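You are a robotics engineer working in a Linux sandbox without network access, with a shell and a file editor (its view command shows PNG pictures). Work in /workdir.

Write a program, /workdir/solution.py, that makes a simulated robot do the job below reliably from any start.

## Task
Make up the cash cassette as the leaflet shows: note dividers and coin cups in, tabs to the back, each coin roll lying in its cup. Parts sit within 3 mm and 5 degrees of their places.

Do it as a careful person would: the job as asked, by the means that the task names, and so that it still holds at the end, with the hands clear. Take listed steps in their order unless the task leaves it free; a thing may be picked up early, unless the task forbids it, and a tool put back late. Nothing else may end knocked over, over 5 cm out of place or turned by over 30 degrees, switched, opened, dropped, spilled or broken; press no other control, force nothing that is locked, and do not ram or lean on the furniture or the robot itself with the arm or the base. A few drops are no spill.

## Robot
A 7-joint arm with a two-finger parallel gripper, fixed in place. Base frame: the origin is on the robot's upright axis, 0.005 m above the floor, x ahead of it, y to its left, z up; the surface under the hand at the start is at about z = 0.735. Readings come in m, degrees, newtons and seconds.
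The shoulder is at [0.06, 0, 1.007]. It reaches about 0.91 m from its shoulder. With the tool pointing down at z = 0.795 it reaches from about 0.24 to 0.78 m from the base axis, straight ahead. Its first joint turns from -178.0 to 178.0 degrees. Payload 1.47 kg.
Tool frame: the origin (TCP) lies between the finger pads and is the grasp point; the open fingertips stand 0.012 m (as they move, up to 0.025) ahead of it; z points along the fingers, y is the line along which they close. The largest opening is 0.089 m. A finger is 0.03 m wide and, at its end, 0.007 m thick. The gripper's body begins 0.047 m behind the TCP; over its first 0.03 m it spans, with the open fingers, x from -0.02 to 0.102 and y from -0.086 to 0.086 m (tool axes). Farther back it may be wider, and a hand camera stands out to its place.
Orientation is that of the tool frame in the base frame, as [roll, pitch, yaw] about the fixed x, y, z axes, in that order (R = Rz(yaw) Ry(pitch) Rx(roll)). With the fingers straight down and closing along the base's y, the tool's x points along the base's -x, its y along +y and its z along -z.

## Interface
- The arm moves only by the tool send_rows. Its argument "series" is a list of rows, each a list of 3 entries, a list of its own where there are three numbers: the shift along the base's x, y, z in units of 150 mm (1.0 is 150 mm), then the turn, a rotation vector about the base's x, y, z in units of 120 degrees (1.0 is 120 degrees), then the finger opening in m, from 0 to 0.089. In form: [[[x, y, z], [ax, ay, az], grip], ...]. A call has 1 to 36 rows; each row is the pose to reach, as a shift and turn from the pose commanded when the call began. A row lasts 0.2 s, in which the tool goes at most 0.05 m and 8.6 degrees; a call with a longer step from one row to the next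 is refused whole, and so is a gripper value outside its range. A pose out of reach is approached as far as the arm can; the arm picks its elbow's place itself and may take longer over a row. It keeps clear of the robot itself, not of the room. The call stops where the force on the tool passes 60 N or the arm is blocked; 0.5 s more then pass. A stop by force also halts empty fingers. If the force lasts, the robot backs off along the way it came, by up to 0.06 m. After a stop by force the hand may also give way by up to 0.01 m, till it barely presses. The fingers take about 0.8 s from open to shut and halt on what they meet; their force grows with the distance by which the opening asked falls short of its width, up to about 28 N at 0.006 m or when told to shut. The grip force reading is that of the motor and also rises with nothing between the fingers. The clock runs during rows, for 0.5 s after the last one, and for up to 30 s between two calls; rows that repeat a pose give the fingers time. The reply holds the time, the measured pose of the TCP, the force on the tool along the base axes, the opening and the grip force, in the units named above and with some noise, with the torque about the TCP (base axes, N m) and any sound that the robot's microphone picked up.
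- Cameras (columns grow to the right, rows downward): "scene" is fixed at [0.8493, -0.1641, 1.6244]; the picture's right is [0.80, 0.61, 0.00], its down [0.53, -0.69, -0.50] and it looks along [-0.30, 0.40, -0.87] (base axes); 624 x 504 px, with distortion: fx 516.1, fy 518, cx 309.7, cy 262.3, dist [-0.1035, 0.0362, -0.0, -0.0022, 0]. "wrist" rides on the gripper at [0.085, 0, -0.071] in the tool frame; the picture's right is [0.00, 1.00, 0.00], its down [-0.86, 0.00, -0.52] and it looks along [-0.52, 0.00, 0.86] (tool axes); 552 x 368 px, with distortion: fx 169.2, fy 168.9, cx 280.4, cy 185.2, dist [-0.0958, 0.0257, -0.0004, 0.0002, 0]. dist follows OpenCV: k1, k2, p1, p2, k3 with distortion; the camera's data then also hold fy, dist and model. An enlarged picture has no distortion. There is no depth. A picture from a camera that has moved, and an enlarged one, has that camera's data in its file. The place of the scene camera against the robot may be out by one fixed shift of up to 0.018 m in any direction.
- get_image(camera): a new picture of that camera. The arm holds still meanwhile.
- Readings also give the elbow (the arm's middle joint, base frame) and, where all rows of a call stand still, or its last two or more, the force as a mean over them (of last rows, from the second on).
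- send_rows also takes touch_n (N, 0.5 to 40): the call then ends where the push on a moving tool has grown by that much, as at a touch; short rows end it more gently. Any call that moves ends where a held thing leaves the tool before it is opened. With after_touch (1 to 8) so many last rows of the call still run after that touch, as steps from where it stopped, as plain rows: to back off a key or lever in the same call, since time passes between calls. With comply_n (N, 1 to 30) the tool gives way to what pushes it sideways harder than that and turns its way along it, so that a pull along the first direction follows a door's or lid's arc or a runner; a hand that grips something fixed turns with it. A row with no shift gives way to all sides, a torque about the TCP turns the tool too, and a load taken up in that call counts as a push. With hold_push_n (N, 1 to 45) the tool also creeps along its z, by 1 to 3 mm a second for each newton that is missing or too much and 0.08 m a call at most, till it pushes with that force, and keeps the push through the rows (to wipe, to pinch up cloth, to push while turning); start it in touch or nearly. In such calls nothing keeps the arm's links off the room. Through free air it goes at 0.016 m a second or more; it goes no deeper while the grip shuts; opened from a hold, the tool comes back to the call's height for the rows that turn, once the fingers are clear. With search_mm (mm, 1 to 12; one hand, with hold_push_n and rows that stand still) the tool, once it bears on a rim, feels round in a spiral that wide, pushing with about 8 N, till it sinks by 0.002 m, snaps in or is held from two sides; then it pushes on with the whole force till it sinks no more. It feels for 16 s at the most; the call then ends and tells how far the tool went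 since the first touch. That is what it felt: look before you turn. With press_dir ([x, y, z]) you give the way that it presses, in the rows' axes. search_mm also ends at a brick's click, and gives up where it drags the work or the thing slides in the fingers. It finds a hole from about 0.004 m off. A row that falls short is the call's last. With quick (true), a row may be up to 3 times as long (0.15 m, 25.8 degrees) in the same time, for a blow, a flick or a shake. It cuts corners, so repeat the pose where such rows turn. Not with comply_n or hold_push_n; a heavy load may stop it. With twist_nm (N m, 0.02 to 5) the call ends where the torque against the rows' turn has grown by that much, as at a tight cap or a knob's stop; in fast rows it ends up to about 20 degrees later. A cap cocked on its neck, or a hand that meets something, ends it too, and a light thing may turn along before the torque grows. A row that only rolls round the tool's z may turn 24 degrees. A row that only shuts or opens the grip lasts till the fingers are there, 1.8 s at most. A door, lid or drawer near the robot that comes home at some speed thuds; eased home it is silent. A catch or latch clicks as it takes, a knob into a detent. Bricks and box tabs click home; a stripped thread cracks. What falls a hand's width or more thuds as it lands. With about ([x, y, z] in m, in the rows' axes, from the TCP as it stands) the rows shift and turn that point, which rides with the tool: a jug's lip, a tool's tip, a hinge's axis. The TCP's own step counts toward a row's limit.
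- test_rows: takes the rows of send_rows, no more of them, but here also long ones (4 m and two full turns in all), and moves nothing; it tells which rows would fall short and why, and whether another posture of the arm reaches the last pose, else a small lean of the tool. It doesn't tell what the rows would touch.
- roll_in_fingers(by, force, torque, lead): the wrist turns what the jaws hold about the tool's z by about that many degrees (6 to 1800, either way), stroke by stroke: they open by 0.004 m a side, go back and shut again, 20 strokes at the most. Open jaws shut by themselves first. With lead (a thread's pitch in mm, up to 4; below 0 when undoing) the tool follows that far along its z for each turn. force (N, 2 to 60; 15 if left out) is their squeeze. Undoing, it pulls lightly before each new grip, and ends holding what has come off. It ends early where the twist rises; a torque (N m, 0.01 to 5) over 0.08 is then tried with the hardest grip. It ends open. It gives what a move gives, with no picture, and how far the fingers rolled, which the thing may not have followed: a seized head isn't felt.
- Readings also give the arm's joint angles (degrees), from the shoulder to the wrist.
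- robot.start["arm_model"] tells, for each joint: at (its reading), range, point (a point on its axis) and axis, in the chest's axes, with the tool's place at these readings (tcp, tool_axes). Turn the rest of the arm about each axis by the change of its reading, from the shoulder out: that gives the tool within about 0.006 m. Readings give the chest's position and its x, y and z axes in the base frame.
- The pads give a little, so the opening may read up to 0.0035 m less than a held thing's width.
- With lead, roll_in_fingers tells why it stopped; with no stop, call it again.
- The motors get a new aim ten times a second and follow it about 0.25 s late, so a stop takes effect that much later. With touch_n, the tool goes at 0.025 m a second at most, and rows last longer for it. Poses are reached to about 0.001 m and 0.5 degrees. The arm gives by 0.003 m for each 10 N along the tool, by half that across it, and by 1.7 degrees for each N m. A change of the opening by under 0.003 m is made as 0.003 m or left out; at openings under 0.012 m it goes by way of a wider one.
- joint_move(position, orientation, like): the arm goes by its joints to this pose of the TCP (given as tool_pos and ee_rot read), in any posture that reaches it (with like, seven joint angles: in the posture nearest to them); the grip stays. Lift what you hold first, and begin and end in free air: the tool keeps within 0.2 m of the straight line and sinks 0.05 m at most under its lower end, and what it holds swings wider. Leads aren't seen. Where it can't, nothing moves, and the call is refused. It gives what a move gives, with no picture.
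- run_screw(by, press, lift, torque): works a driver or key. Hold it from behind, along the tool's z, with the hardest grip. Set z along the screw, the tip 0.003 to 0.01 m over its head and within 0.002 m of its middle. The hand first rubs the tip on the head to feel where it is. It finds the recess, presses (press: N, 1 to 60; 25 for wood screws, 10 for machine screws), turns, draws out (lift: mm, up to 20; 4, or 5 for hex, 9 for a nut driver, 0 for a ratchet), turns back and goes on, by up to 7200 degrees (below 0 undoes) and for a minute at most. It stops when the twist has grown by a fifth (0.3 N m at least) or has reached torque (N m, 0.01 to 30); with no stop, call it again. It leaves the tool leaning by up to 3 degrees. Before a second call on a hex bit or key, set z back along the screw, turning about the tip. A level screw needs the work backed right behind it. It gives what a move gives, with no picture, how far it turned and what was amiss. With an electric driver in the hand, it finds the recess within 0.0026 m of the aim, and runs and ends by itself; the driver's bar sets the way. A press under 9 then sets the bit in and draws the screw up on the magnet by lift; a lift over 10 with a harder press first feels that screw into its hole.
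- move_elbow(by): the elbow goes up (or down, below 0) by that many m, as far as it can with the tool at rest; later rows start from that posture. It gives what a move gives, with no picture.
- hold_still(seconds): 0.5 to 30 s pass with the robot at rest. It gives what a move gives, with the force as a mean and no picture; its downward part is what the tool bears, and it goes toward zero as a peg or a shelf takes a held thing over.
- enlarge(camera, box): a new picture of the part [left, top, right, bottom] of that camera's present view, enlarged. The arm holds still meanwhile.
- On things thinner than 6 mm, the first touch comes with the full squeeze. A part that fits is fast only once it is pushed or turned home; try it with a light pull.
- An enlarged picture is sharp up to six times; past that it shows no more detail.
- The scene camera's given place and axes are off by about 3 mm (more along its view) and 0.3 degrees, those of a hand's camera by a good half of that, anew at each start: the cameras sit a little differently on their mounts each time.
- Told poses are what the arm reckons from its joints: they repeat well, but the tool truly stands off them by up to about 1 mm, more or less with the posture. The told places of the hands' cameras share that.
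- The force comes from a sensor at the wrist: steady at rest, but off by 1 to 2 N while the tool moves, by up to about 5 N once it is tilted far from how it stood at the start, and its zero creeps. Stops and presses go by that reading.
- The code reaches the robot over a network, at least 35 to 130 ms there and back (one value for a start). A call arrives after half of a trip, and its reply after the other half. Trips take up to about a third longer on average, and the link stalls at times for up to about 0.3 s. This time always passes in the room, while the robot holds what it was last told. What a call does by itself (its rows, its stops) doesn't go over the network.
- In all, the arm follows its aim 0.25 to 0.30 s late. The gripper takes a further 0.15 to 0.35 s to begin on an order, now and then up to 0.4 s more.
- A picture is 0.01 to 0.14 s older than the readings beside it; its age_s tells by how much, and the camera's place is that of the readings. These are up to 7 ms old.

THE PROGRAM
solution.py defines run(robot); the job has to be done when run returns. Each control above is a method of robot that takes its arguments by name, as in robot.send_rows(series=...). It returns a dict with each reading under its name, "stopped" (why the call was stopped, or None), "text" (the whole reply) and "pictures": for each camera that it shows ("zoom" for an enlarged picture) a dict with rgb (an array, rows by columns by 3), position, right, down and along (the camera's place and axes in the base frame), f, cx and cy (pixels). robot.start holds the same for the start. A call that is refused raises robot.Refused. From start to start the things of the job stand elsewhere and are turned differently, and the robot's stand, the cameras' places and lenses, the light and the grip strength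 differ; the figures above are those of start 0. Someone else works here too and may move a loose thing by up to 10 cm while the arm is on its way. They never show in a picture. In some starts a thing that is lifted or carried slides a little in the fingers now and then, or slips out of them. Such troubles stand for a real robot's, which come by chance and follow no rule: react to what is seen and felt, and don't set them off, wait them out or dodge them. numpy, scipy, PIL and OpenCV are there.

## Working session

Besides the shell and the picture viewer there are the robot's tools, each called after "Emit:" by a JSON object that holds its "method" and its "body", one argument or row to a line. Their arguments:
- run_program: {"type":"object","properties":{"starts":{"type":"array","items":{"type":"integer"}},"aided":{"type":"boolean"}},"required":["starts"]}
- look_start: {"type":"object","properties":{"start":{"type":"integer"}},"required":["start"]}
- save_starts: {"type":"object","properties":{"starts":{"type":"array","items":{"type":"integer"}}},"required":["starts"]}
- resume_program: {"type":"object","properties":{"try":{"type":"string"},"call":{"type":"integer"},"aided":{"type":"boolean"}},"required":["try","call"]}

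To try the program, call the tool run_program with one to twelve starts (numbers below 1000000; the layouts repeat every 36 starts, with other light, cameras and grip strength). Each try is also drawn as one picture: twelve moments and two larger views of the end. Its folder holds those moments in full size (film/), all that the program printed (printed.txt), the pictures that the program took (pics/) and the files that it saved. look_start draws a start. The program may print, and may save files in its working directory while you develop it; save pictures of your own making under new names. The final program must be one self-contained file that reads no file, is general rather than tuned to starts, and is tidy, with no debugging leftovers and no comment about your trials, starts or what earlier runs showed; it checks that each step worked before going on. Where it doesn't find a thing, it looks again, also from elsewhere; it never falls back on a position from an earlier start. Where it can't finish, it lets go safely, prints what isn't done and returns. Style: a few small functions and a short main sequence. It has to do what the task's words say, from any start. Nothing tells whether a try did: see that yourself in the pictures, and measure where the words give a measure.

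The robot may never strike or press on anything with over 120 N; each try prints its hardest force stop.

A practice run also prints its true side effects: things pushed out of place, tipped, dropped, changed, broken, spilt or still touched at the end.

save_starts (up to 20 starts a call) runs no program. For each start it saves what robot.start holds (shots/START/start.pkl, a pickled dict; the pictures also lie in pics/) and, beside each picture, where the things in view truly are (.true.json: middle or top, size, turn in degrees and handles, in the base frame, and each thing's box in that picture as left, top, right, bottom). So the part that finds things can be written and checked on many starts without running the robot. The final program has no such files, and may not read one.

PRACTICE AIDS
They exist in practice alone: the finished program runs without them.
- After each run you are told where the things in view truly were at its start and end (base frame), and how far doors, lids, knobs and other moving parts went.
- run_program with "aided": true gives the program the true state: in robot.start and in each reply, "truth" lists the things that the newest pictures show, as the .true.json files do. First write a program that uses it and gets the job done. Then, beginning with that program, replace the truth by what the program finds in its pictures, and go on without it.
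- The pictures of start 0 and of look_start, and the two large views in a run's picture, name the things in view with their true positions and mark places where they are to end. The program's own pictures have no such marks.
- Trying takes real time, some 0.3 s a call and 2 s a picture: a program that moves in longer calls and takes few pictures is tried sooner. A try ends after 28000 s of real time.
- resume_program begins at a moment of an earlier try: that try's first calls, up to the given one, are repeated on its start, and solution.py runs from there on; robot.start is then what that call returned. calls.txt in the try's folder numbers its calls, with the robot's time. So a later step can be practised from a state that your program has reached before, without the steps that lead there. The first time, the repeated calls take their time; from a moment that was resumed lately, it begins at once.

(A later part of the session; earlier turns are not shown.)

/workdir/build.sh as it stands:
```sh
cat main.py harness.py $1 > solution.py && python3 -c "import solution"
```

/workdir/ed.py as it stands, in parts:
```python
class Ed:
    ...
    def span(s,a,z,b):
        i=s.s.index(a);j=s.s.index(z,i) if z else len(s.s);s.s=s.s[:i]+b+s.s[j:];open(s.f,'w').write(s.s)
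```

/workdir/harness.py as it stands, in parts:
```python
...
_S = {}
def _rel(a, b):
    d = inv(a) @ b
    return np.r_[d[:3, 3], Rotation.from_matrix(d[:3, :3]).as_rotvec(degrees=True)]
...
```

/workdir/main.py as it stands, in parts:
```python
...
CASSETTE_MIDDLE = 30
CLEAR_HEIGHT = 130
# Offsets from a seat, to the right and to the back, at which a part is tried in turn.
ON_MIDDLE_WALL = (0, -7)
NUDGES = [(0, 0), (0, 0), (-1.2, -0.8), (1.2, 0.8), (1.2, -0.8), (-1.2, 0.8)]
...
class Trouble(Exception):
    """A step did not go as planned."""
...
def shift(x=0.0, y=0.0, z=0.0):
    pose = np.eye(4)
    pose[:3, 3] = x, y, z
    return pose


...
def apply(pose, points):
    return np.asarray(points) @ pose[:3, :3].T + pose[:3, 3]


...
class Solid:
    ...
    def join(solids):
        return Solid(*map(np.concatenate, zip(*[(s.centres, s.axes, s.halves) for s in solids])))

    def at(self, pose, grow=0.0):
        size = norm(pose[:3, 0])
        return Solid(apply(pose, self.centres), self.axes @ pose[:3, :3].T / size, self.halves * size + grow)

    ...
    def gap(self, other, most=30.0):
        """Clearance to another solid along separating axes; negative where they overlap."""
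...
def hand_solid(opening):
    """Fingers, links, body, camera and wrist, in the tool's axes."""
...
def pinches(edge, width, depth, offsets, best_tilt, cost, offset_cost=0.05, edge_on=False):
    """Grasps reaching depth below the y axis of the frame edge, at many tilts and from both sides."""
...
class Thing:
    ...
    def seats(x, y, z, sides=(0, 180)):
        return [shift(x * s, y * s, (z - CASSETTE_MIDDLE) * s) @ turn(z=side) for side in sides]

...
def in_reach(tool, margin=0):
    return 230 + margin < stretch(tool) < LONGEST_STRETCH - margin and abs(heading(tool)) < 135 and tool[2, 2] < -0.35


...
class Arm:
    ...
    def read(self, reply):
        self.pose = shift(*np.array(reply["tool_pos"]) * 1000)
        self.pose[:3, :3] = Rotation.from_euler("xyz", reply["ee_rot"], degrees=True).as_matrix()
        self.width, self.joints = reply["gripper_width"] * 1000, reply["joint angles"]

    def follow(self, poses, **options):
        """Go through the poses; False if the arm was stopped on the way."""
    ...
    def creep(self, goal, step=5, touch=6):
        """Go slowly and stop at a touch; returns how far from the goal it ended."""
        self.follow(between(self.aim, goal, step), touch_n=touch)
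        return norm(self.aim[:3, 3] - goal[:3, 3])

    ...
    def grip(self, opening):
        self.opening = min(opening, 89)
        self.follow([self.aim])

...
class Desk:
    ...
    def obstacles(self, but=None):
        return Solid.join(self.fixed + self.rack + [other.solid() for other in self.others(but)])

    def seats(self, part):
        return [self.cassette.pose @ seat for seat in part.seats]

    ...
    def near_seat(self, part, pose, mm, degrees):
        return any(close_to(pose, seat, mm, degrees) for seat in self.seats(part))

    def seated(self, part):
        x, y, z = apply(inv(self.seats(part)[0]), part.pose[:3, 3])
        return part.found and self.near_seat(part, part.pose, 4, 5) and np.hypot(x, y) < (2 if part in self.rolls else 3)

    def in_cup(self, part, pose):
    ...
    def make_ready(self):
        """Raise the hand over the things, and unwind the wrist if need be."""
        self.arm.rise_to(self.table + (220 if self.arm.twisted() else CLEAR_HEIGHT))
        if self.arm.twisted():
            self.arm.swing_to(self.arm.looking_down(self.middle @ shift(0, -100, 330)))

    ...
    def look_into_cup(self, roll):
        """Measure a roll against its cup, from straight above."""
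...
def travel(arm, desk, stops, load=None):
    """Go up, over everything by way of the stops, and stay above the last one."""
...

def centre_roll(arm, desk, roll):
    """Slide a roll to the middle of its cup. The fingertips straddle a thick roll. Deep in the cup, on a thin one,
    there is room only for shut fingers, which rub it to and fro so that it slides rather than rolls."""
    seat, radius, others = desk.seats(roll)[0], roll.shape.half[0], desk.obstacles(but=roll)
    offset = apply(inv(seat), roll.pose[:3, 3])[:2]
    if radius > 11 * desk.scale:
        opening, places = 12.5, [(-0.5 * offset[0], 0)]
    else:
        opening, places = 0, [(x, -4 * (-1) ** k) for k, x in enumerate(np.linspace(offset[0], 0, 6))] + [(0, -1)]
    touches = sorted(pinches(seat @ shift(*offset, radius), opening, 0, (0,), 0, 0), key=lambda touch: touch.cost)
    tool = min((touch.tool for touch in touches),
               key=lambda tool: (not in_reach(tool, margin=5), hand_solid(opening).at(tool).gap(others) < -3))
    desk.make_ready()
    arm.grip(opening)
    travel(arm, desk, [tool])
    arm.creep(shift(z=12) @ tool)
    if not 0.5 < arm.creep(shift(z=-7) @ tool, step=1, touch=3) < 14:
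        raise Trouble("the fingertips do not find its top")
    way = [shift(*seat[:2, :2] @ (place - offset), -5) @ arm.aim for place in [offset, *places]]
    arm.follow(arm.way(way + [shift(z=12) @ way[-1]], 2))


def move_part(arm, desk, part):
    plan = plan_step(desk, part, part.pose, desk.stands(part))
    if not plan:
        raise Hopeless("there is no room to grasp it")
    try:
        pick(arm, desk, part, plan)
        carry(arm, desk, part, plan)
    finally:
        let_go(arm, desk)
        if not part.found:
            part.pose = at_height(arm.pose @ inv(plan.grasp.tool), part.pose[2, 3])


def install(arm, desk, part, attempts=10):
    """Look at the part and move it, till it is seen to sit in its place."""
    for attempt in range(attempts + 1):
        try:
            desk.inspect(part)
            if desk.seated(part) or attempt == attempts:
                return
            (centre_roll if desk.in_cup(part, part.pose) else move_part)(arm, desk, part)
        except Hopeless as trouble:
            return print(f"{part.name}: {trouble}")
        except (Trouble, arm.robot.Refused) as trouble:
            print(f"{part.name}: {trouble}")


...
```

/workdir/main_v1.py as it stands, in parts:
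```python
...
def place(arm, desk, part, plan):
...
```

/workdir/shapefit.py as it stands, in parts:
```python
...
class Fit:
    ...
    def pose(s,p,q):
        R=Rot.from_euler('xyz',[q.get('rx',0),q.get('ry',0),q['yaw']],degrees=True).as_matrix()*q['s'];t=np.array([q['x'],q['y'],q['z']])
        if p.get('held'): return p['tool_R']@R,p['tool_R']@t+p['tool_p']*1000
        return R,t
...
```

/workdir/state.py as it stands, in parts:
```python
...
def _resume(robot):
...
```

Emit:
{"method": "resume_program", "body": {
  "try": "023_start125",
  "call": 746,
  "aided": true
}}

```text
start 125: the program ran to its end; ended at 1793 s after 168 calls; force stops 0; side effects: none; picture: runs/024_start125/film.png
truly, at the start (base frame, m): cash cassette middle [0.601, 0.319, 0.775], turned -49.0 degrees; two euro coin cup middle [0.44, 0.545, 0.771], turned -45.0 degrees; two euro coin roll middle [0.435, 0.224, 0.76], turned -53.0 degrees; one euro coin cup middle [0.672, 0.022, 0.771], turned -54.0 degrees; one euro coin roll middle [0.54, 0.075, 0.758], turned -45.0 degrees; fifty cent coin cup middle [0.865, 0.058, 0.771], turned -53.0 degrees; fifty cent coin roll middle [0.329, 0.342, 0.759], turned -54.0 degrees; twenty cent coin cup middle [0.272, 0.511, 0.771], turned -24.0 degrees; twenty cent coin roll middle [0.499, 0.105, 0.758], turned -45.0 degrees; ten cent coin cup middle [0.385, 0.614, 0.771], turned -39.0 degrees; ten cent coin roll middle [0.603, 0.049, 0.757], turned -64.0 degrees; five cent coin cup middle [0.331, 0.437, 0.771], turned -53.0 degrees; five cent coin roll middle [0.377, 0.245, 0.757], turned -38.0 degrees; two cent coin cup middle [0.809, 0.147, 0.771], turned -53.0 degrees; two cent coin roll middle [0.465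, 0.159, 0.756], turned -81.0 degrees; one cent coin cup middle [0.702, -0.088, 0.771], turned -38.0 degrees
truly, at the end (base frame, m): cash cassette middle [0.601, 0.319, 0.775], turned -49.0 degrees; two euro coin cup middle [0.451, 0.435, 0.777], turned -49.0 degrees; two euro coin roll middle [0.451, 0.434, 0.771], turned -46.0 degrees; one euro coin cup middle [0.486, 0.395, 0.777], turned -49.0 degrees; one euro coin roll middle [0.484, 0.394, 0.769], turned -49.0 degrees; fifty cent coin cup middle [0.521, 0.355, 0.777], turned -49.0 degrees; fifty cent coin roll middle [0.521, 0.355, 0.77], turned -49.0 degrees; twenty cent coin cup middle [0.556, 0.315, 0.777], turned -49.0 degrees; twenty cent coin roll middle [0.555, 0.315, 0.769], turned -49.0 degrees; ten cent coin cup middle [0.591, 0.274, 0.777], turned -49.0 degrees; ten cent coin roll middle [0.588, 0.276, 0.767], turned -49.0 degrees; five cent coin cup middle [0.626, 0.235, 0.777], turned -49.0 degrees; five cent coin roll middle [0.629, 0.239, 0.768], turned 131.0 degrees; two cent coin cup middle [0.66, 0.195, 0.777], turned -49.0 degrees; two cent coin roll middle [0.665, 0.198, 0.766], turned -49.0 degrees; one cent coin cup middle [0.695, 0.155, 0.777], turned -49.0 degrees
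```

```bash
cd /workdir && grep "EXP\|CRASH\|TEXT" runs/024_start125/printed.txt | cut -c1-200
```

```text
EXP 5 cen drag press 8 hold True gap 0: [-0.2  7.2] -> [0. 0.] got [-0.5  7.5]
EXP        [-1.3 -1.1  7.8 -0.8  8.3 36. ]
EXP        [-0.8  3.8  7.2 -0.7  3.8 35.9]
EXP 5 cen drag press 14 hold True gap 0: [-0.2  7.2] -> [0. 0.] got [-0.1  6.7]
EXP        [-2.7 -6.  14.5  0.7  8.3 35.8]
EXP        [-0.6  6.2 12.5  0.6  6.7 36. ]
EXP 5 cen drag press 22 hold True gap 0: [-0.3  6.9] -> [0. 0.] got [-0.   7.2]
EXP        [-4.2 -9.4 22.3  0.4  7.8 35.5]
EXP        [-3.4  1.9 21.3  0.2  7.2 36.1]
EXP 2 cen drag press 7 hold False gap 0: [1.5 7.2] -> [0. 0.] got [1.4 6.6]
EXP        [-2.3 -3.  11.   1.8  7.7 34.4]
EXP        [ 0.1  3.1  8.3  0.8  3.5 34.5]
EXP 2 cen drag press 10 hold False gap 0: [1.2 7.2] -> [0. 0.] got [1.1 6.8]
EXP        [-3.  -4.9 14.9  1.8  8.3 34.3]
EXP        [-0.1  4.3 11.5  1.1  4.9 34.3]
EXP 2 cen drag press 13 hold False gap 0: [1.3 6.7] -> [0. 0.] got [1.  5.6]
EXP        [-3.  -6.5 19.5  2.1  8.  34.2]
EXP        [-0.1  5.5 14.6  0.8  6.6 34.4]
EXP 10 ce roll press 3 hold False gap 0: [ 3.5 -1.4] -> [-0.7  0. ] got [-1.4 -0.7]
EXP        [-0.9 -2.   5.9  4.2 -1.1 35.2]
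EXP        [-1.1 -0.4  5.3 -4.  -0.3 35.4]
EXP 10 ce roll press 3 hold False gap 0: [-1.2 -1.1] -> [3.4 0. ] got [ 3.3 -1. ]
EXP        [-1.1 -2.1  5.6 -0.9 -0.6 35.2]
EXP        [ 0.5 -0.7  5.2  9.2 -0.7 35.2]
EXP 10 ce zig press 20 hold True gap 0: [ 3.2 -1.1] -> [0. 0.] got [-1.7 -1.2]
EXP        [-3.  -8.7 19.8  2.9 -0.2 34.6]
EXP        [-2.6 -4.  18.1  2.9 -0.4 34.7]
EXP        [-1.7 -9.7 19.9  3.3  3.2 34.9]
EXP        [-0.1  0.2 18.   3.2  2.8 35.1]
EXP        [ -0.8 -10.9  22.4   3.3   3.4  34.9]
EXP        [ 0.9  1.2 18.6  2.2  3.3 35. ]
EXP        [ 0.7 -4.5 21.   2.6  3.6 34.8]
EXP 10 ce zig press 20 hold True gap 0: [-1.8 -1.1] -> [3. 0.] got [-1.9 -0.9]
EXP        [-2.7 -8.7 19.8 -1.4  0.4 34.8]
EXP        [-1.7 -5.3 19.5 -1.3  0.3 34.8]
EXP        [ -3.  -10.5  18.5  -0.6   3.5  34.9]
EXP        [-3.3 -0.5 18.6 -0.4  3.2 34.9]
EXP        [ -4.6 -11.9  22.1   0.6   3.7  34.8]
EXP        [-3.1  0.2 18.6  1.6  3.6 35.4]
EXP        [-3.9 -5.3 22.   1.6  3.8 35.2]
EXP 10 ce zig press 10 hold False gap 0: [-2.  -1.1] -> [0. 0.] got [-2.  -1.2]
EXP        [-2.1 -5.3 15.9 -2.1  0.7 35. ]
EXP        [-1.8 -2.1 14.7 -2.2  0.6 35. ]
EXP        [-3.  -8.4 16.8 -1.8  3.6 34.9]
EXP        [-2.   3.2 12.  -1.9  2.7 35. ]
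EXP        [-3.8 -8.2 16.7 -1.8  4.2 35. ]
EXP        [-3.   3.6 12.1 -2.   2.9 35. ]
EXP        [-3.2 -3.4 14.8 -1.9  3.  34.8]
EXP 5 cen zig press 20 hold True gap 0: [-0.   6.9] -> [-3.  0.] got [-1.1  5. ]
EXP        [-3.2 -8.5 21.   0.2  8.1 35.5]
EXP        [-1.5  7.  17.5 -0.7  6.2 35.8]
EXP        [-2.8 -4.2 22.1 -0.4  6.9 35.4]
EXP        [ 0.4  7.3 18.4 -0.8  6.  35.9]
EXP        [-1.2 -2.7 21.4 -0.7  6.6 35.6]
EXP        [ 1.3  7.1 17.8 -1.   5.9 35.9]
EXP        [-0.3 -1.4 23.2 -1.   6.2 35.7]
EXP 5 cen zig press 10 hold False gap 0: [-1.2  4.9] -> [0. 0.] got [-1.2  5. ]
EXP        [-3.3 -6.  15.6 -0.9  5.9 35.8]
EXP        [-1.   4.3 11.  -1.2  3.1 35.8]
EXP        [-3.2 -5.7 15.7 -1.3  4.5 35.6]
EXP        [-1.5  4.4 10.8 -1.1  2.6 35.9]
EXP        [-3.5 -6.5 15.9 -0.9  4.4 35.5]
EXP        [-2.6  3.4 11.7 -1.1  3.  35.9]
EXP        [-3.6 -1.1 13.5 -1.   3.2 35.8]
```

```bash
cd /workdir
cat > /tmp/e.py <<'E'
from ed import Ed
rep=Ed('main.py')
rep.span('def centre_roll(arm, desk, roll):','def move_part(arm, desk, part):','''def stroke_from(x, y):
    """The fingertips' way on a roll that lies at x, y in its cup. Stroked across, it tips over by one facet;
    stroked along, it slides, and follows the fingertips sideways as well."""
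    if abs(x) > 0.55 * FACET:
        return np.array([(np.copysign(FACET, x), y), (-np.copysign(FACET, x), y)])
    if abs(y) > 1.2:
        return np.array([(x, y), (0, -np.copysign(1.5, y))])
    return np.array([(x, y), (0, -5), (0, 0.5)])


def centre_roll(arm, desk, roll):
    """Stroke a roll towards the middle of its cup. The fingertips straddle a thick one that is to slide."""
    seat, radius, others = desk.seats(roll)[0], roll.shape.half[0], desk.obstacles(but=roll)
    stroke = stroke_from(*apply(inv(seat), roll.pose[:3, 3])[:2])
    opening = 12.5 if radius > 11 * desk.scale and stroke[-1, 0] == 0 else 0
    touches = sorted(pinches(seat @ shift(*stroke[0], radius), opening, 0, (0,), 0, 0), key=lambda touch: touch.cost)
    tool = min((touch.tool for touch in touches),
               key=lambda tool: (not in_reach(tool, margin=5), hand_solid(opening).at(tool).gap(others) < -3))
    desk.make_ready()
    arm.grip(opening)
    travel(arm, desk, [tool])
    arm.creep(shift(z=12) @ tool)
    if not 0.5 < arm.creep(shift(z=-7) @ tool, step=1, touch=3) < 14:
        raise Trouble("the fingertips do not find its top")
    way = [shift(*seat[:2, :2] @ step, -4) @ arm.aim for step in stroke - stroke[0]]
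    arm.follow(arm.way(way + [shift(z=12) @ way[-1]], 2))


''')
rep('''CLEAR_HEIGHT = 130
''','''CLEAR_HEIGHT = 130
FACET = 4.5
''')
rep('''    def seated(self, part):
        x, y, z = apply(inv(self.seats(part)[0]), part.pose[:3, 3])
        return part.found and self.near_seat(part, part.pose, 4, 5) and np.hypot(x, y) < (2 if part in self.rolls else 3)
''','''    def seated(self, part, within=3):
        x, y, _ = apply(inv(self.seats(part)[0]), part.pose[:3, 3])
        return part.found and self.near_seat(part, part.pose, 4, 5) and np.hypot(x, y) < within
''')
rep('''    """Look at the part and move it, till it is seen to sit in its place."""''','''    """Look at the part and move it, till it is seen to sit in its place; a roll with some margin, if that can be had."""''')
rep('''            if desk.seated(part) or attempt == attempts:''','''            if desk.seated(part, 2 + attempt / attempts if part in desk.rolls else 3) or attempt == attempts:''')
E
PYTHONPATH=. python3 /tmp/e.py; cat ed.py; grep -n "def move_part" -B4 -A2 main.py
cat > x6.py <<'E'
def _exp(robot):
    global stroke_from
    arm, desk = _resume(robot)
    real = stroke_from; rng = np.random.default_rng(int(desk.table * 100))
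    O = lambda r: apply(inv(desk.seats(r)[0]), r.pose[:3, 3])[:2]
    for roll in desk.rolls:
        _S["part"] = roll.name; desk.look_into_cup(roll)
        for kind in range(3):
            sg = rng.choice((-1, 1))
            stroke_from = [lambda x, y: np.array([(x - sg * 3, y), (x + sg * 6, y)]),
                           lambda x, y: np.array([(x, y), (sg * 2.3, -4), (sg * 2.3, 4), (sg * 2.3, 0)]),
                           lambda x, y: np.array([(x, y), (0, sg * 4)])][kind]
            seq = []
            try:
                centre_roll(arm, desk, roll); stroke_from = real
                for a in range(5):
                    desk.look_into_cup(roll); seq.append("%.1f,%.1f" % tuple(O(roll)))
                    if desk.seated(roll, 2.1 + a / 10) or a == 4: break
                    centre_roll(arm, desk, roll)
            except Trouble as t: seq.append(str(t))
            print("EXP", roll.name[:4], kind, " ".join(seq), "skew %.0f" % _rel(desk.seats(roll)[0], roll.pose)[5])
_run = _exp
E
for r in 118 120 122 125; do grep -n "PIC\|==  " runs/023_start$r/printed.txt | grep -A1 "==  2 euro roll" | tail -1; done
```

```text
class Ed:
    def __init__(s,f='main.py'): s.f=f;s.s=open(f).read()
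    def __call__(s,a,b):
        assert s.s.count(a)>=1,a
        s.s=s.s.replace(a,b);open(s.f,'w').write(s.s)
    def span(s,a,z,b):
        i=s.s.index(a);j=s.s.index(z,i) if z else len(s.s);s.s=s.s[:i]+b+s.s[j:];open(s.f,'w').write(s.s)
1282-    way = [shift(*seat[:2, :2] @ step, -4) @ arm.aim for step in stroke - stroke[0]]
1283-    arm.follow(arm.way(way + [shift(z=12) @ way[-1]], 2))
1284-
1285-
1286:def move_part(arm, desk, part):
1287-    plan = plan_step(desk, part, part.pose, desk.stands(part))
1288-    if not plan:
1175:  #526 PIC 135 pose-aim [-0.4  0.8  0.1 -0.2 -0.5 -0.1]
1195:  #540 PIC 127 pose-aim [-1.   0.5 -0.3 -0.1 -0.4 -0.1]
1159:  #524 PIC 128 pose-aim [-0.7  0.4 -0.9  0.1 -0.3  0.1]
1568:  #747 PIC 150 pose-aim [ 0.3 -0.2 -0.1  0.1 -0.  -0.1]
```

```bash
cd /workdir && python3 - <<'E'
s=open('x6.py').read()
s=s.replace('def _exp(robot):','_full = _run\ndef _exp(robot):').replace('arm, desk = _resume(robot)','_full(robot); desk = _S["desk"]; arm = desk.arm; print("EXPERIMENT")')
open('x6.py','w').write(s)
E
sh build.sh x6.py; cat sm.py
```

```text
import sys,glob,re
for f in sorted(glob.glob(f'runs/{sys.argv[1]}*/printed.txt')):
    print('#####',f[5:-12]);part='~';ev=[];pic=0
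    for l in open(f):
        l=l.strip()
        if l.startswith('=='): part=l[3:].rsplit(' ',1)[0].strip();ev=[]
        elif ' PIC ' in l: pic=l.split()[2]
        elif l.startswith('TEXT'): ev.append(f'[{call}]'+('SLIP' if 'left the tool' in l else re.sub(r'.*\(row \d+: ','',l)[:34]))
        elif l.startswith('#'):
            call=l.split()[0]
            if 'stopped' in l and 'left the' not in l: ev.append(f'[{call}]'+('touch' if 'as was asked' in l else l[l.index('stopped'):][:50]));ev[-1]=re.sub(r'\[#(\d+)\]touch',r'T\1',ev[-1])
        elif 'LOST' in l or 'UNSURE' in l and not re.search(r' 0\.(7|6[5-9])',l[:l.index('/')]): ev.append(f'p{pic} '+('lost ' if 'LOST' in l else 'unsure ')+l[:l.index('[')-1].replace(part,'it'))
        elif l.startswith(('held','hover')):
            v=[float(x) for x in re.findall(r'-?\d+\.\d*',l)]
            if v[0]<.6 and not(l.startswith('held') and 'cup' not in part) or max(map(abs,v[2:]))>2.5: ev.append(f'p{pic} '+re.sub(' +',' ',l))
        elif l.startswith('PLAN'):
            a,u,b,w,t=[[float(x) for x in re.findall(r'-?\d+\.?\d*(?:e[-+]\d+)?',g)] for g in re.findall(r'\[(.*?)\]',l)[:5]]
            if u[2]<.95 or w[2]<.5 or abs(b[0])>200 or abs(b[1])>80: ev.append('p%s(%.0f,%.0f,%.0f n%.2f)>%s%.0f/%.0f c%.0f'%(pic,*a,abs(u[0]),'F' if w[0] else 'S' if w[1] else 'U',*t,float(l.split()[-1])))
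        elif l.startswith('INCUP'): ev.append(re.sub(' +',' ',l[len(part)+7:]).replace('True ','').replace('[ ','[').replace(' true ','t'))
        elif l.startswith('RESULT'):
            if any(not re.match(r'\[[-\d. ]*\]t|T\d|SHORT [0-5]\.',e) for e in ev) or len(ev)>5 or 'True' not in l: print(' ',part if 'True' in l else re.sub(' +',' ',l[7:]),'|','; '.join(ev).replace('tNone','')[:int(sys.argv[2]) if len(sys.argv)>2 else 400])
            ev=[]
        elif part and l.startswith(part+':'): ev.append(l[len(part)+2:][:26].upper().replace('THE ARM WAS STOPPED ON ITS','STOP').replace('IT IS NOT BETWEEN THE FING','MISSED').replace('THE FINGERS MET SOMETHING ','MET').replace('IT HAS BEEN ',''))
        elif l.startswith(('CRASH','Not done','END','FINAL','The cassette')) or l.startswith('DESK') and '[]' not in l: print(' ',l[:150],*ev);ev=[]
```

Emit:
{"method": "run_program", "body": {
  "starts": [125,120,71,72,73,74,75,76],
  "aided": true
}}

```text
start 125: the program ran to its end; ended at 1779 s after 934 calls; force stops 0; side effects: none; picture: runs/025_start125/film.png
truly, at the start (base frame, m): cash cassette middle [0.601, 0.319, 0.775], turned -49.0 degrees; two euro coin cup middle [0.44, 0.545, 0.771], turned -45.0 degrees; two euro coin roll middle [0.435, 0.224, 0.76], turned -53.0 degrees; one euro coin cup middle [0.672, 0.022, 0.771], turned -54.0 degrees; one euro coin roll middle [0.54, 0.075, 0.758], turned -45.0 degrees; fifty cent coin cup middle [0.865, 0.058, 0.771], turned -53.0 degrees; fifty cent coin roll middle [0.329, 0.342, 0.759], turned -54.0 degrees; twenty cent coin cup middle [0.272, 0.511, 0.771], turned -24.0 degrees; twenty cent coin roll middle [0.499, 0.105, 0.758], turned -45.0 degrees; ten cent coin cup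 middle [0.385, 0.614, 0.771], turned -39.0 degrees; ten cent coin roll middle [0.603, 0.049, 0.757], turned -64.0 degrees; five cent coin cup middle [0.331, 0.437, 0.771], turned -53.0 degrees; five cent coin roll middle [0.377, 0.245, 0.757], turned -38.0 degrees; two cent coin cup middle [0.809, 0.147, 0.771], turned -53.0 degrees; two cent coin roll middle [0.465, 0.159, 0.756], turned -81.0 degrees; one cent coin cup middle [0.702, -0.088, 0.771], turned -38.0 degrees
truly, at the end (base frame, m): cash cassette middle [0.601, 0.319, 0.775], turned -49.0 degrees; two euro coin cup middle [0.451, 0.434, 0.777], turned -49.0 degrees; two euro coin roll middle [0.453, 0.434, 0.77], turned -49.0 degrees; one euro coin cup middle [0.486, 0.394, 0.777], turned -49.0 degrees; one euro coin roll middle [0.488, 0.395, 0.769], turned -49.0 degrees; fifty cent coin cup middle [0.521, 0.355, 0.777], turned -49.0 degrees; fifty cent coin roll middle [0.521, 0.356, 0.769], turned -49.0 degrees; twenty cent coin cup middle [0.557, 0.315, 0.777], turned -49.0 degrees; twenty cent coin roll middle [0.556, 0.315, 0.768], turned -49.0 degrees; ten cent coin cup middle [0.592, 0.275, 0.777], turned -49.0 degrees; ten cent coin roll middle [0.589, 0.277, 0.767], turned -48.0 degrees; five cent coin cup middle [0.626, 0.235, 0.777], turned -49.0 degrees; five cent coin roll middle [0.628, 0.235, 0.768], turned -49.0 degrees; two cent coin cup middle [0.66, 0.195, 0.777], turned -49.0 degrees; two cent coin roll middle [0.66, 0.198, 0.766], turned -50.0 degrees; one cent coin cup middle [0.695, 0.155, 0.777], turned -49.0 degrees

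start 120: the program ran to its end; ended at 1627 s after 878 calls; force stops 0; side effects: none; picture: runs/025_start120/film.png
truly, at the start (base frame, m): cash cassette middle [0.649, 0.222, 0.767], turned -64.0 degrees; two euro coin cup middle [0.561, 0.489, 0.763], turned -43.0 degrees; two euro coin roll middle [0.435, 0.122, 0.752], turned -70.0 degrees; one euro coin cup middle [0.639, -0.099, 0.763], turned -59.0 degrees; one euro coin roll middle [0.532, -0.027, 0.751], turned -23.0 degrees; fifty cent coin cup middle [0.868, -0.046, 0.763], turned -45.0 degrees; fifty cent coin roll middle [0.365, 0.276, 0.751], turned -51.0 degrees; twenty cent coin cup middle [0.324, 0.455, 0.763], turned -76.0 degrees; twenty cent coin roll middle [0.526, 0.039, 0.75], turned -61.0 degrees; ten cent coin cup middle [0.493, 0.575, 0.763], turned -44.0 degrees; ten cent coin roll middle [0.579, -0.069, 0.749], turned -65.0 degrees; five cent coin cup middle [0.372, 0.378, 0.763], turned -73.0 degrees; five cent coin roll middle [0.408, 0.192, 0.75], turned -61.0 degrees; two cent coin cup middle [0.811, 0.01, 0.763], turned -56.0 degrees; two cent coin roll middle [0.496, 0.091, 0.748], turned -41.0 degrees; one cent coin cup middle [0.706, -0.142, 0.763], turned -49.0 degrees
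truly, at the end (base frame, m): cash cassette middle [0.649, 0.222, 0.767], turned -64.0 degrees; two euro coin cup middle [0.54, 0.368, 0.769], turned -64.0 degrees; two euro coin roll middle [0.541, 0.369, 0.762], turned -65.0 degrees; one euro coin cup middle [0.562, 0.322, 0.769], turned -64.0 degrees; one euro coin roll middle [0.562, 0.322, 0.761], turned 116.0 degrees; fifty cent coin cup middle [0.585, 0.276, 0.769], turned -64.0 degrees; fifty cent coin roll middle [0.587, 0.277, 0.761], turned -64.0 degrees; twenty cent coin cup middle [0.606, 0.23, 0.769], turned -64.0 degrees; twenty cent coin roll middle [0.606, 0.23, 0.76], turned -64.0 degrees; ten cent coin cup middle [0.628, 0.183, 0.769], turned -64.0 degrees; ten cent coin roll middle [0.627, 0.184, 0.759], turned -65.0 degrees; five cent coin cup middle [0.65, 0.138, 0.769], turned -64.0 degrees; five cent coin roll middle [0.65, 0.139, 0.76], turned -65.0 degrees; two cent coin cup middle [0.672, 0.092, 0.769], turned -64.0 degrees; two cent coin roll middle [0.674, 0.092, 0.758], turned -65.0 degrees; one cent coin cup middle [0.695, 0.046, 0.769], turned -64.0 degrees

start 71: the program ran to its end; ended at 2060 s after 1053 calls; force stops 0; side effects: none; picture: runs/025_start71/film.png
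truly, at the start (base frame, m): cash cassette middle [0.591, 0.313, 0.777], turned -52.0 degrees; two euro coin cup middle [0.427, 0.525, 0.772], turned -44.0 degrees; two euro coin roll middle [0.431, 0.201, 0.761], turned -57.0 degrees; one euro coin cup middle [0.615, -0.028, 0.772], turned -49.0 degrees; one euro coin roll middle [0.544, 0.067, 0.76], turned -59.0 degrees; fifty cent coin cup middle [0.865, 0.064, 0.772], turned -48.0 degrees; fifty cent coin roll middle [0.317, 0.342, 0.761], turned -54.0 degrees; twenty cent coin cup middle [0.258, 0.49, 0.772], turned -39.0 degrees; twenty cent coin roll middle [0.477, 0.103, 0.76], turned -64.0 degrees; ten cent coin cup middle [0.36, 0.585, 0.772], turned -37.0 degrees; ten cent coin roll middle [0.584, 0.034, 0.758], turned -53.0 degrees; five cent coin cup middle [0.326, 0.439, 0.772], turned -58.0 degrees; five cent coin roll middle [0.355, 0.243, 0.759], turned -47.0 degrees; two cent coin cup middle [0.804, 0.135, 0.772], turned -39.0 degrees; two cent coin roll middle [0.452, 0.145, 0.758], turned -51.0 degrees; one cent coin cup middle [0.692, -0.082, 0.772], turned -43.0 degrees
truly, at the end (base frame, m): cash cassette middle [0.591, 0.313, 0.777], turned -52.0 degrees; two euro coin cup middle [0.451, 0.435, 0.779], turned -52.0 degrees; two euro coin roll middle [0.45, 0.434, 0.772], turned -53.0 degrees; one euro coin cup middle [0.483, 0.394, 0.779], turned -52.0 degrees; one euro coin roll middle [0.484, 0.395, 0.77], turned -52.0 degrees; fifty cent coin cup middle [0.515, 0.353, 0.779], turned -52.0 degrees; fifty cent coin roll middle [0.517, 0.354, 0.771], turned -52.0 degrees; twenty cent coin cup middle [0.547, 0.312, 0.779], turned -52.0 degrees; twenty cent coin roll middle [0.548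, 0.313, 0.77], turned -53.0 degrees; ten cent coin cup middle [0.578, 0.271, 0.779], turned -52.0 degrees; ten cent coin roll middle [0.577, 0.27, 0.769], turned -52.0 degrees; five cent coin cup middle [0.61, 0.23, 0.779], turned -52.0 degrees; five cent coin roll middle [0.61, 0.229, 0.769], turned -52.0 degrees; two cent coin cup middle [0.642, 0.188, 0.779], turned -52.0 degrees; two cent coin roll middle [0.641, 0.188, 0.768], turned -52.0 degrees; one cent coin cup middle [0.674, 0.148, 0.779], turned -52.0 degrees

start 72: the program ran to its end; ended at 1681 s after 911 calls; force stops 0; side effects: none; picture: runs/025_start72/film.png
truly, at the start (base frame, m): cash cassette middle [0.585, 0.375, 0.764], turned -45.0 degrees; two euro coin cup middle [0.427, 0.608, 0.759], turned -37.0 degrees; two euro coin roll middle [0.415, 0.252, 0.748], turned -34.0 degrees; one euro coin cup middle [0.684, 0.108, 0.759], turned -47.0 degrees; one euro coin roll middle [0.528, 0.136, 0.747], turned -56.0 degrees; fifty cent coin cup middle [0.866, 0.174, 0.759], turned -48.0 degrees; fifty cent coin roll middle [0.291, 0.386, 0.748], turned -42.0 degrees; twenty cent coin cup middle [0.242, 0.557, 0.759], turned -48.0 degrees; twenty cent coin roll middle [0.504, 0.211, 0.747], turned -46.0 degrees; ten cent coin cup middle [0.37, 0.651, 0.759], turned -43.0 degrees; ten cent coin roll middle [0.602, 0.119, 0.745], turned -43.0 degrees; five cent coin cup middle [0.257, 0.437, 0.759], turned -50.0 degrees; five cent coin roll middle [0.379, 0.329, 0.746], turned -37.0 degrees; two cent coin cup middle [0.787, 0.211, 0.759], turned -42.0 degrees; two cent coin roll middle [0.463, 0.227, 0.745], turned -43.0 degrees; one cent coin cup middle [0.738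, 0.037, 0.759], turned -44.0 degrees
truly, at the end (base frame, m): cash cassette middle [0.585, 0.375, 0.764], turned -45.0 degrees; two euro coin cup middle [0.432, 0.477, 0.766], turned -45.0 degrees; two euro coin roll middle [0.433, 0.477, 0.759], turned -44.0 degrees; one euro coin cup middle [0.469, 0.44, 0.766], turned -45.0 degrees; one euro coin roll middle [0.47, 0.441, 0.757], turned -44.0 degrees; fifty cent coin cup middle [0.506, 0.404, 0.766], turned -45.0 degrees; fifty cent coin roll middle [0.508, 0.405, 0.758], turned -45.0 degrees; twenty cent coin cup middle [0.542, 0.367, 0.766], turned -45.0 degrees; twenty cent coin roll middle [0.542, 0.368, 0.757], turned -45.0 degrees; ten cent coin cup middle [0.579, 0.331, 0.766], turned -45.0 degrees; ten cent coin roll middle [0.579, 0.332, 0.756], turned -45.0 degrees; five cent coin cup middle [0.615, 0.295, 0.766], turned -45.0 degrees; five cent coin roll middle [0.617, 0.296, 0.756], turned -45.0 degrees; two cent coin cup middle [0.652, 0.258, 0.766], turned -45.0 degrees; two cent coin roll middle [0.651, 0.258, 0.755], turned -45.0 degrees; one cent coin cup middle [0.689, 0.222, 0.766], turned -45.0 degrees

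start 73: the program ran to its end; ended at 1877 s after 984 calls; force stops 0; side effects: none; picture: runs/025_start73/film.png
truly, at the start (base frame, m): cash cassette middle [0.591, 0.381, 0.771], turned -41.0 degrees; two euro coin cup middle [0.404, 0.581, 0.767], turned -42.0 degrees; two euro coin roll middle [0.4, 0.24, 0.756], turned -36.0 degrees; one euro coin cup middle [0.703, 0.113, 0.767], turned -45.0 degrees; one euro coin roll middle [0.546, 0.123, 0.754], turned -24.0 degrees; fifty cent coin cup middle [0.851, 0.159, 0.767], turned -43.0 degrees; fifty cent coin roll middle [0.312, 0.363, 0.755], turned -42.0 degrees; twenty cent coin cup middle [0.194, 0.513, 0.767], turned -47.0 degrees; twenty cent coin roll middle [0.52, 0.208, 0.754], turned -40.0 degrees; ten cent coin cup middle [0.293, 0.629, 0.767], turned -55.0 degrees; ten cent coin roll middle [0.615, 0.119, 0.753], turned -48.0 degrees; five cent coin cup middle [0.299, 0.485, 0.767], turned -56.0 degrees; five cent coin roll middle [0.368, 0.304, 0.753], turned -46.0 degrees; two cent coin cup middle [0.816, 0.225, 0.767], turned -37.0 degrees; two cent coin roll middle [0.469, 0.228, 0.752], turned -49.0 degrees; one cent coin cup middle [0.718, 0.019, 0.767], turned -52.0 degrees
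truly, at the end (base frame, m): cash cassette middle [0.591, 0.381, 0.771], turned -41.0 degrees; two euro coin cup middle [0.427, 0.477, 0.773], turned -41.0 degrees; two euro coin roll middle [0.428, 0.477, 0.766], turned -41.0 degrees; one euro coin cup middle [0.467, 0.442, 0.773], turned -41.0 degrees; one euro coin roll middle [0.468, 0.443, 0.765], turned 139.0 degrees; fifty cent coin cup middle [0.507, 0.407, 0.773], turned -41.0 degrees; fifty cent coin roll middle [0.508, 0.406, 0.765], turned -41.0 degrees; twenty cent coin cup middle [0.547, 0.372, 0.773], turned -41.0 degrees; twenty cent coin roll middle [0.546, 0.371, 0.764], turned -176.0 degrees; ten cent coin cup middle [0.587, 0.337, 0.773], turned -41.0 degrees; ten cent coin roll middle [0.586, 0.336, 0.763], turned -41.0 degrees; five cent coin cup middle [0.628, 0.302, 0.773], turned -41.0 degrees; five cent coin roll middle [0.629, 0.303, 0.764], turned -41.0 degrees; two cent coin cup middle [0.668, 0.266, 0.773], turned -41.0 degrees; two cent coin roll middle [0.668, 0.267, 0.763], turned -41.0 degrees; one cent coin cup middle [0.708, 0.232, 0.773], turned -41.0 degrees

start 74: the program ran to its end; ended at 1737 s after 920 calls; force stops 0; side effects: none; picture: runs/025_start74/film.png
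truly, at the start (base frame, m): cash cassette middle [0.517, 0.468, 0.766], turned -34.0 degrees; two euro coin cup middle [0.318, 0.662, 0.762], turned -41.0 degrees; two euro coin roll middle [0.403, 0.335, 0.751], turned -34.0 degrees; one euro coin cup middle [0.659, 0.206, 0.762], turned -42.0 degrees; one euro coin roll middle [0.483, 0.191, 0.749], turned -40.0 degrees; fifty cent coin cup middle [0.815, 0.317, 0.762], turned -39.0 degrees; fifty cent coin roll middle [0.232, 0.422, 0.75], turned -42.0 degrees; twenty cent coin cup middle [0.095, 0.528, 0.762], turned -52.0 degrees; twenty cent coin roll middle [0.477, 0.281, 0.749], turned -40.0 degrees; ten cent coin cup middle [0.175, 0.686, 0.762], turned -57.0 degrees; ten cent coin roll middle [0.568, 0.209, 0.748], turned -49.0 degrees; five cent coin cup middle [0.228, 0.548, 0.762], turned -29.0 degrees; five cent coin roll middle [0.337, 0.353, 0.748], turned -26.0 degrees; two cent coin cup middle [0.737, 0.326, 0.762], turned -33.0 degrees; two cent coin roll middle [0.42, 0.285, 0.747], turned -33.0 degrees; one cent coin cup middle [0.721, 0.167, 0.762], turned -35.0 degrees
truly, at the end (base frame, m): cash cassette middle [0.517, 0.468, 0.766], turned -34.0 degrees; two euro coin cup middle [0.345, 0.54, 0.768], turned -34.0 degrees; two euro coin roll middle [0.345, 0.54, 0.761], turned -34.0 degrees; one euro coin cup middle [0.388, 0.511, 0.768], turned -34.0 degrees; one euro coin roll middle [0.388, 0.51, 0.76], turned -33.0 degrees; fifty cent coin cup middle [0.432, 0.482, 0.768], turned -34.0 degrees; fifty cent coin roll middle [0.432, 0.485, 0.76], turned -34.0 degrees; twenty cent coin cup middle [0.475, 0.453, 0.768], turned -34.0 degrees; twenty cent coin roll middle [0.475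, 0.453, 0.759], turned -34.0 degrees; ten cent coin cup middle [0.519, 0.424, 0.768], turned -34.0 degrees; ten cent coin roll middle [0.518, 0.424, 0.758], turned -34.0 degrees; five cent coin cup middle [0.562, 0.394, 0.768], turned -34.0 degrees; five cent coin roll middle [0.562, 0.395, 0.759], turned -34.0 degrees; two cent coin cup middle [0.606, 0.366, 0.768], turned -34.0 degrees; two cent coin roll middle [0.605, 0.365, 0.757], turned -33.0 degrees; one cent coin cup middle [0.65, 0.337, 0.768], turned -34.0 degrees

start 75: the program ran to its end; ended at 2086 s after 1097 calls; force stops 0; side effects: none; picture: runs/025_start75/film.png
truly, at the start (base frame, m): cash cassette middle [0.575, 0.336, 0.775], turned -47.0 degrees; two euro coin cup middle [0.436, 0.584, 0.771], turned -42.0 degrees; two euro coin roll middle [0.413, 0.237, 0.759], turned -44.0 degrees; one euro coin cup middle [0.64, 0.02, 0.771], turned -53.0 degrees; one euro coin roll middle [0.538, 0.079, 0.758], turned -47.0 degrees; fifty cent coin cup middle [0.864, 0.107, 0.771], turned -60.0 degrees; fifty cent coin roll middle [0.298, 0.352, 0.758], turned -62.0 degrees; twenty cent coin cup middle [0.199, 0.509, 0.771], turned -55.0 degrees; twenty cent coin roll middle [0.497, 0.147, 0.757], turned -65.0 degrees; ten cent coin cup middle [0.367, 0.646, 0.771], turned -60.0 degrees; ten cent coin roll middle [0.579, 0.061, 0.756], turned -43.0 degrees; five cent coin cup middle [0.302, 0.484, 0.771], turned -30.0 degrees; five cent coin roll middle [0.368, 0.267, 0.757], turned -36.0 degrees; two cent coin cup middle [0.777, 0.151, 0.771], turned -44.0 degrees; two cent coin roll middle [0.436, 0.193, 0.755], turned -55.0 degrees; one cent coin cup middle [0.753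, -0.001, 0.771], turned -55.0 degrees
truly, at the end (base frame, m): cash cassette middle [0.576, 0.336, 0.775], turned -47.0 degrees; two euro coin cup middle [0.419, 0.45, 0.777], turned -47.0 degrees; two euro coin roll middle [0.42, 0.448, 0.77], turned -47.0 degrees; one euro coin cup middle [0.456, 0.41, 0.777], turned -47.0 degrees; one euro coin roll middle [0.457, 0.41, 0.768], turned -47.0 degrees; fifty cent coin cup middle [0.493, 0.37, 0.777], turned -47.0 degrees; fifty cent coin roll middle [0.492, 0.37, 0.769], turned -47.0 degrees; twenty cent coin cup middle [0.53, 0.331, 0.777], turned -47.0 degrees; twenty cent coin roll middle [0.531, 0.332, 0.768], turned -47.0 degrees; ten cent coin cup middle [0.567, 0.291, 0.777], turned -47.0 degrees; ten cent coin roll middle [0.566, 0.292, 0.766], turned -47.0 degrees; five cent coin cup middle [0.604, 0.251, 0.777], turned -47.0 degrees; five cent coin roll middle [0.605, 0.254, 0.767], turned -47.0 degrees; two cent coin cup middle [0.642, 0.212, 0.777], turned -47.0 degrees; two cent coin roll middle [0.642, 0.213, 0.766], turned -48.0 degrees; one cent coin cup middle [0.677, 0.173, 0.777], turned -47.0 degrees

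start 76: the program ran to its end; ended at 2309 s after 1167 calls; force stops 0; side effects: none; picture: runs/025_start76/film.png
truly, at the start (base frame, m): cash cassette middle [0.602, 0.313, 0.759], turned -41.0 degrees; two euro coin cup middle [0.477, 0.556, 0.756], turned -42.0 degrees; two euro coin roll middle [0.434, 0.215, 0.745], turned -50.0 degrees; one euro coin cup middle [0.624, -0.034, 0.756], turned -59.0 degrees; one euro coin roll middle [0.538, 0.059, 0.744], turned -41.0 degrees; fifty cent coin cup middle [0.892, 0.198, 0.756], turned -79.0 degrees; fifty cent coin roll middle [0.314, 0.325, 0.745], turned -53.0 degrees; twenty cent coin cup middle [0.226, 0.488, 0.756], turned -60.0 degrees; twenty cent coin roll middle [0.503, 0.094, 0.744], turned -50.0 degrees; ten cent coin cup middle [0.339, 0.576, 0.756], turned -29.0 degrees; ten cent coin roll middle [0.572, 0.023, 0.742], turned -57.0 degrees; five cent coin cup middle [0.325, 0.43, 0.756], turned -37.0 degrees; five cent coin roll middle [0.396, 0.259, 0.743], turned -57.0 degrees; two cent coin cup middle [0.812, 0.09, 0.756], turned -62.0 degrees; two cent coin roll middle [0.447, 0.165, 0.742], turned -59.0 degrees; one cent coin cup middle [0.737, -0.036, 0.756], turned -56.0 degrees
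truly, at the end (base frame, m): cash cassette middle [0.603, 0.313, 0.759], turned -41.0 degrees; two euro coin cup middle [0.453, 0.398, 0.761], turned -41.0 degrees; two euro coin roll middle [0.455, 0.4, 0.755], turned -40.0 degrees; one euro coin cup middle [0.49, 0.366, 0.761], turned -41.0 degrees; one euro coin roll middle [0.489, 0.365, 0.754], turned -41.0 degrees; fifty cent coin cup middle [0.526, 0.335, 0.761], turned -41.0 degrees; fifty cent coin roll middle [0.528, 0.337, 0.754], turned -41.0 degrees; twenty cent coin cup middle [0.563, 0.304, 0.761], turned -41.0 degrees; twenty cent coin roll middle [0.565, 0.304, 0.753], turned -41.0 degrees; ten cent coin cup middle [0.6, 0.272, 0.761], turned -41.0 degrees; ten cent coin roll middle [0.6, 0.273, 0.752], turned -41.0 degrees; five cent coin cup middle [0.636, 0.241, 0.761], turned -41.0 degrees; five cent coin roll middle [0.637, 0.241, 0.753], turned -41.0 degrees; two cent coin cup middle [0.673, 0.209, 0.761], turned -41.0 degrees; two cent coin roll middle [0.672, 0.21, 0.751], turned -41.0 degrees; one cent coin cup middle [0.71, 0.178, 0.761], turned -41.0 degrees
```

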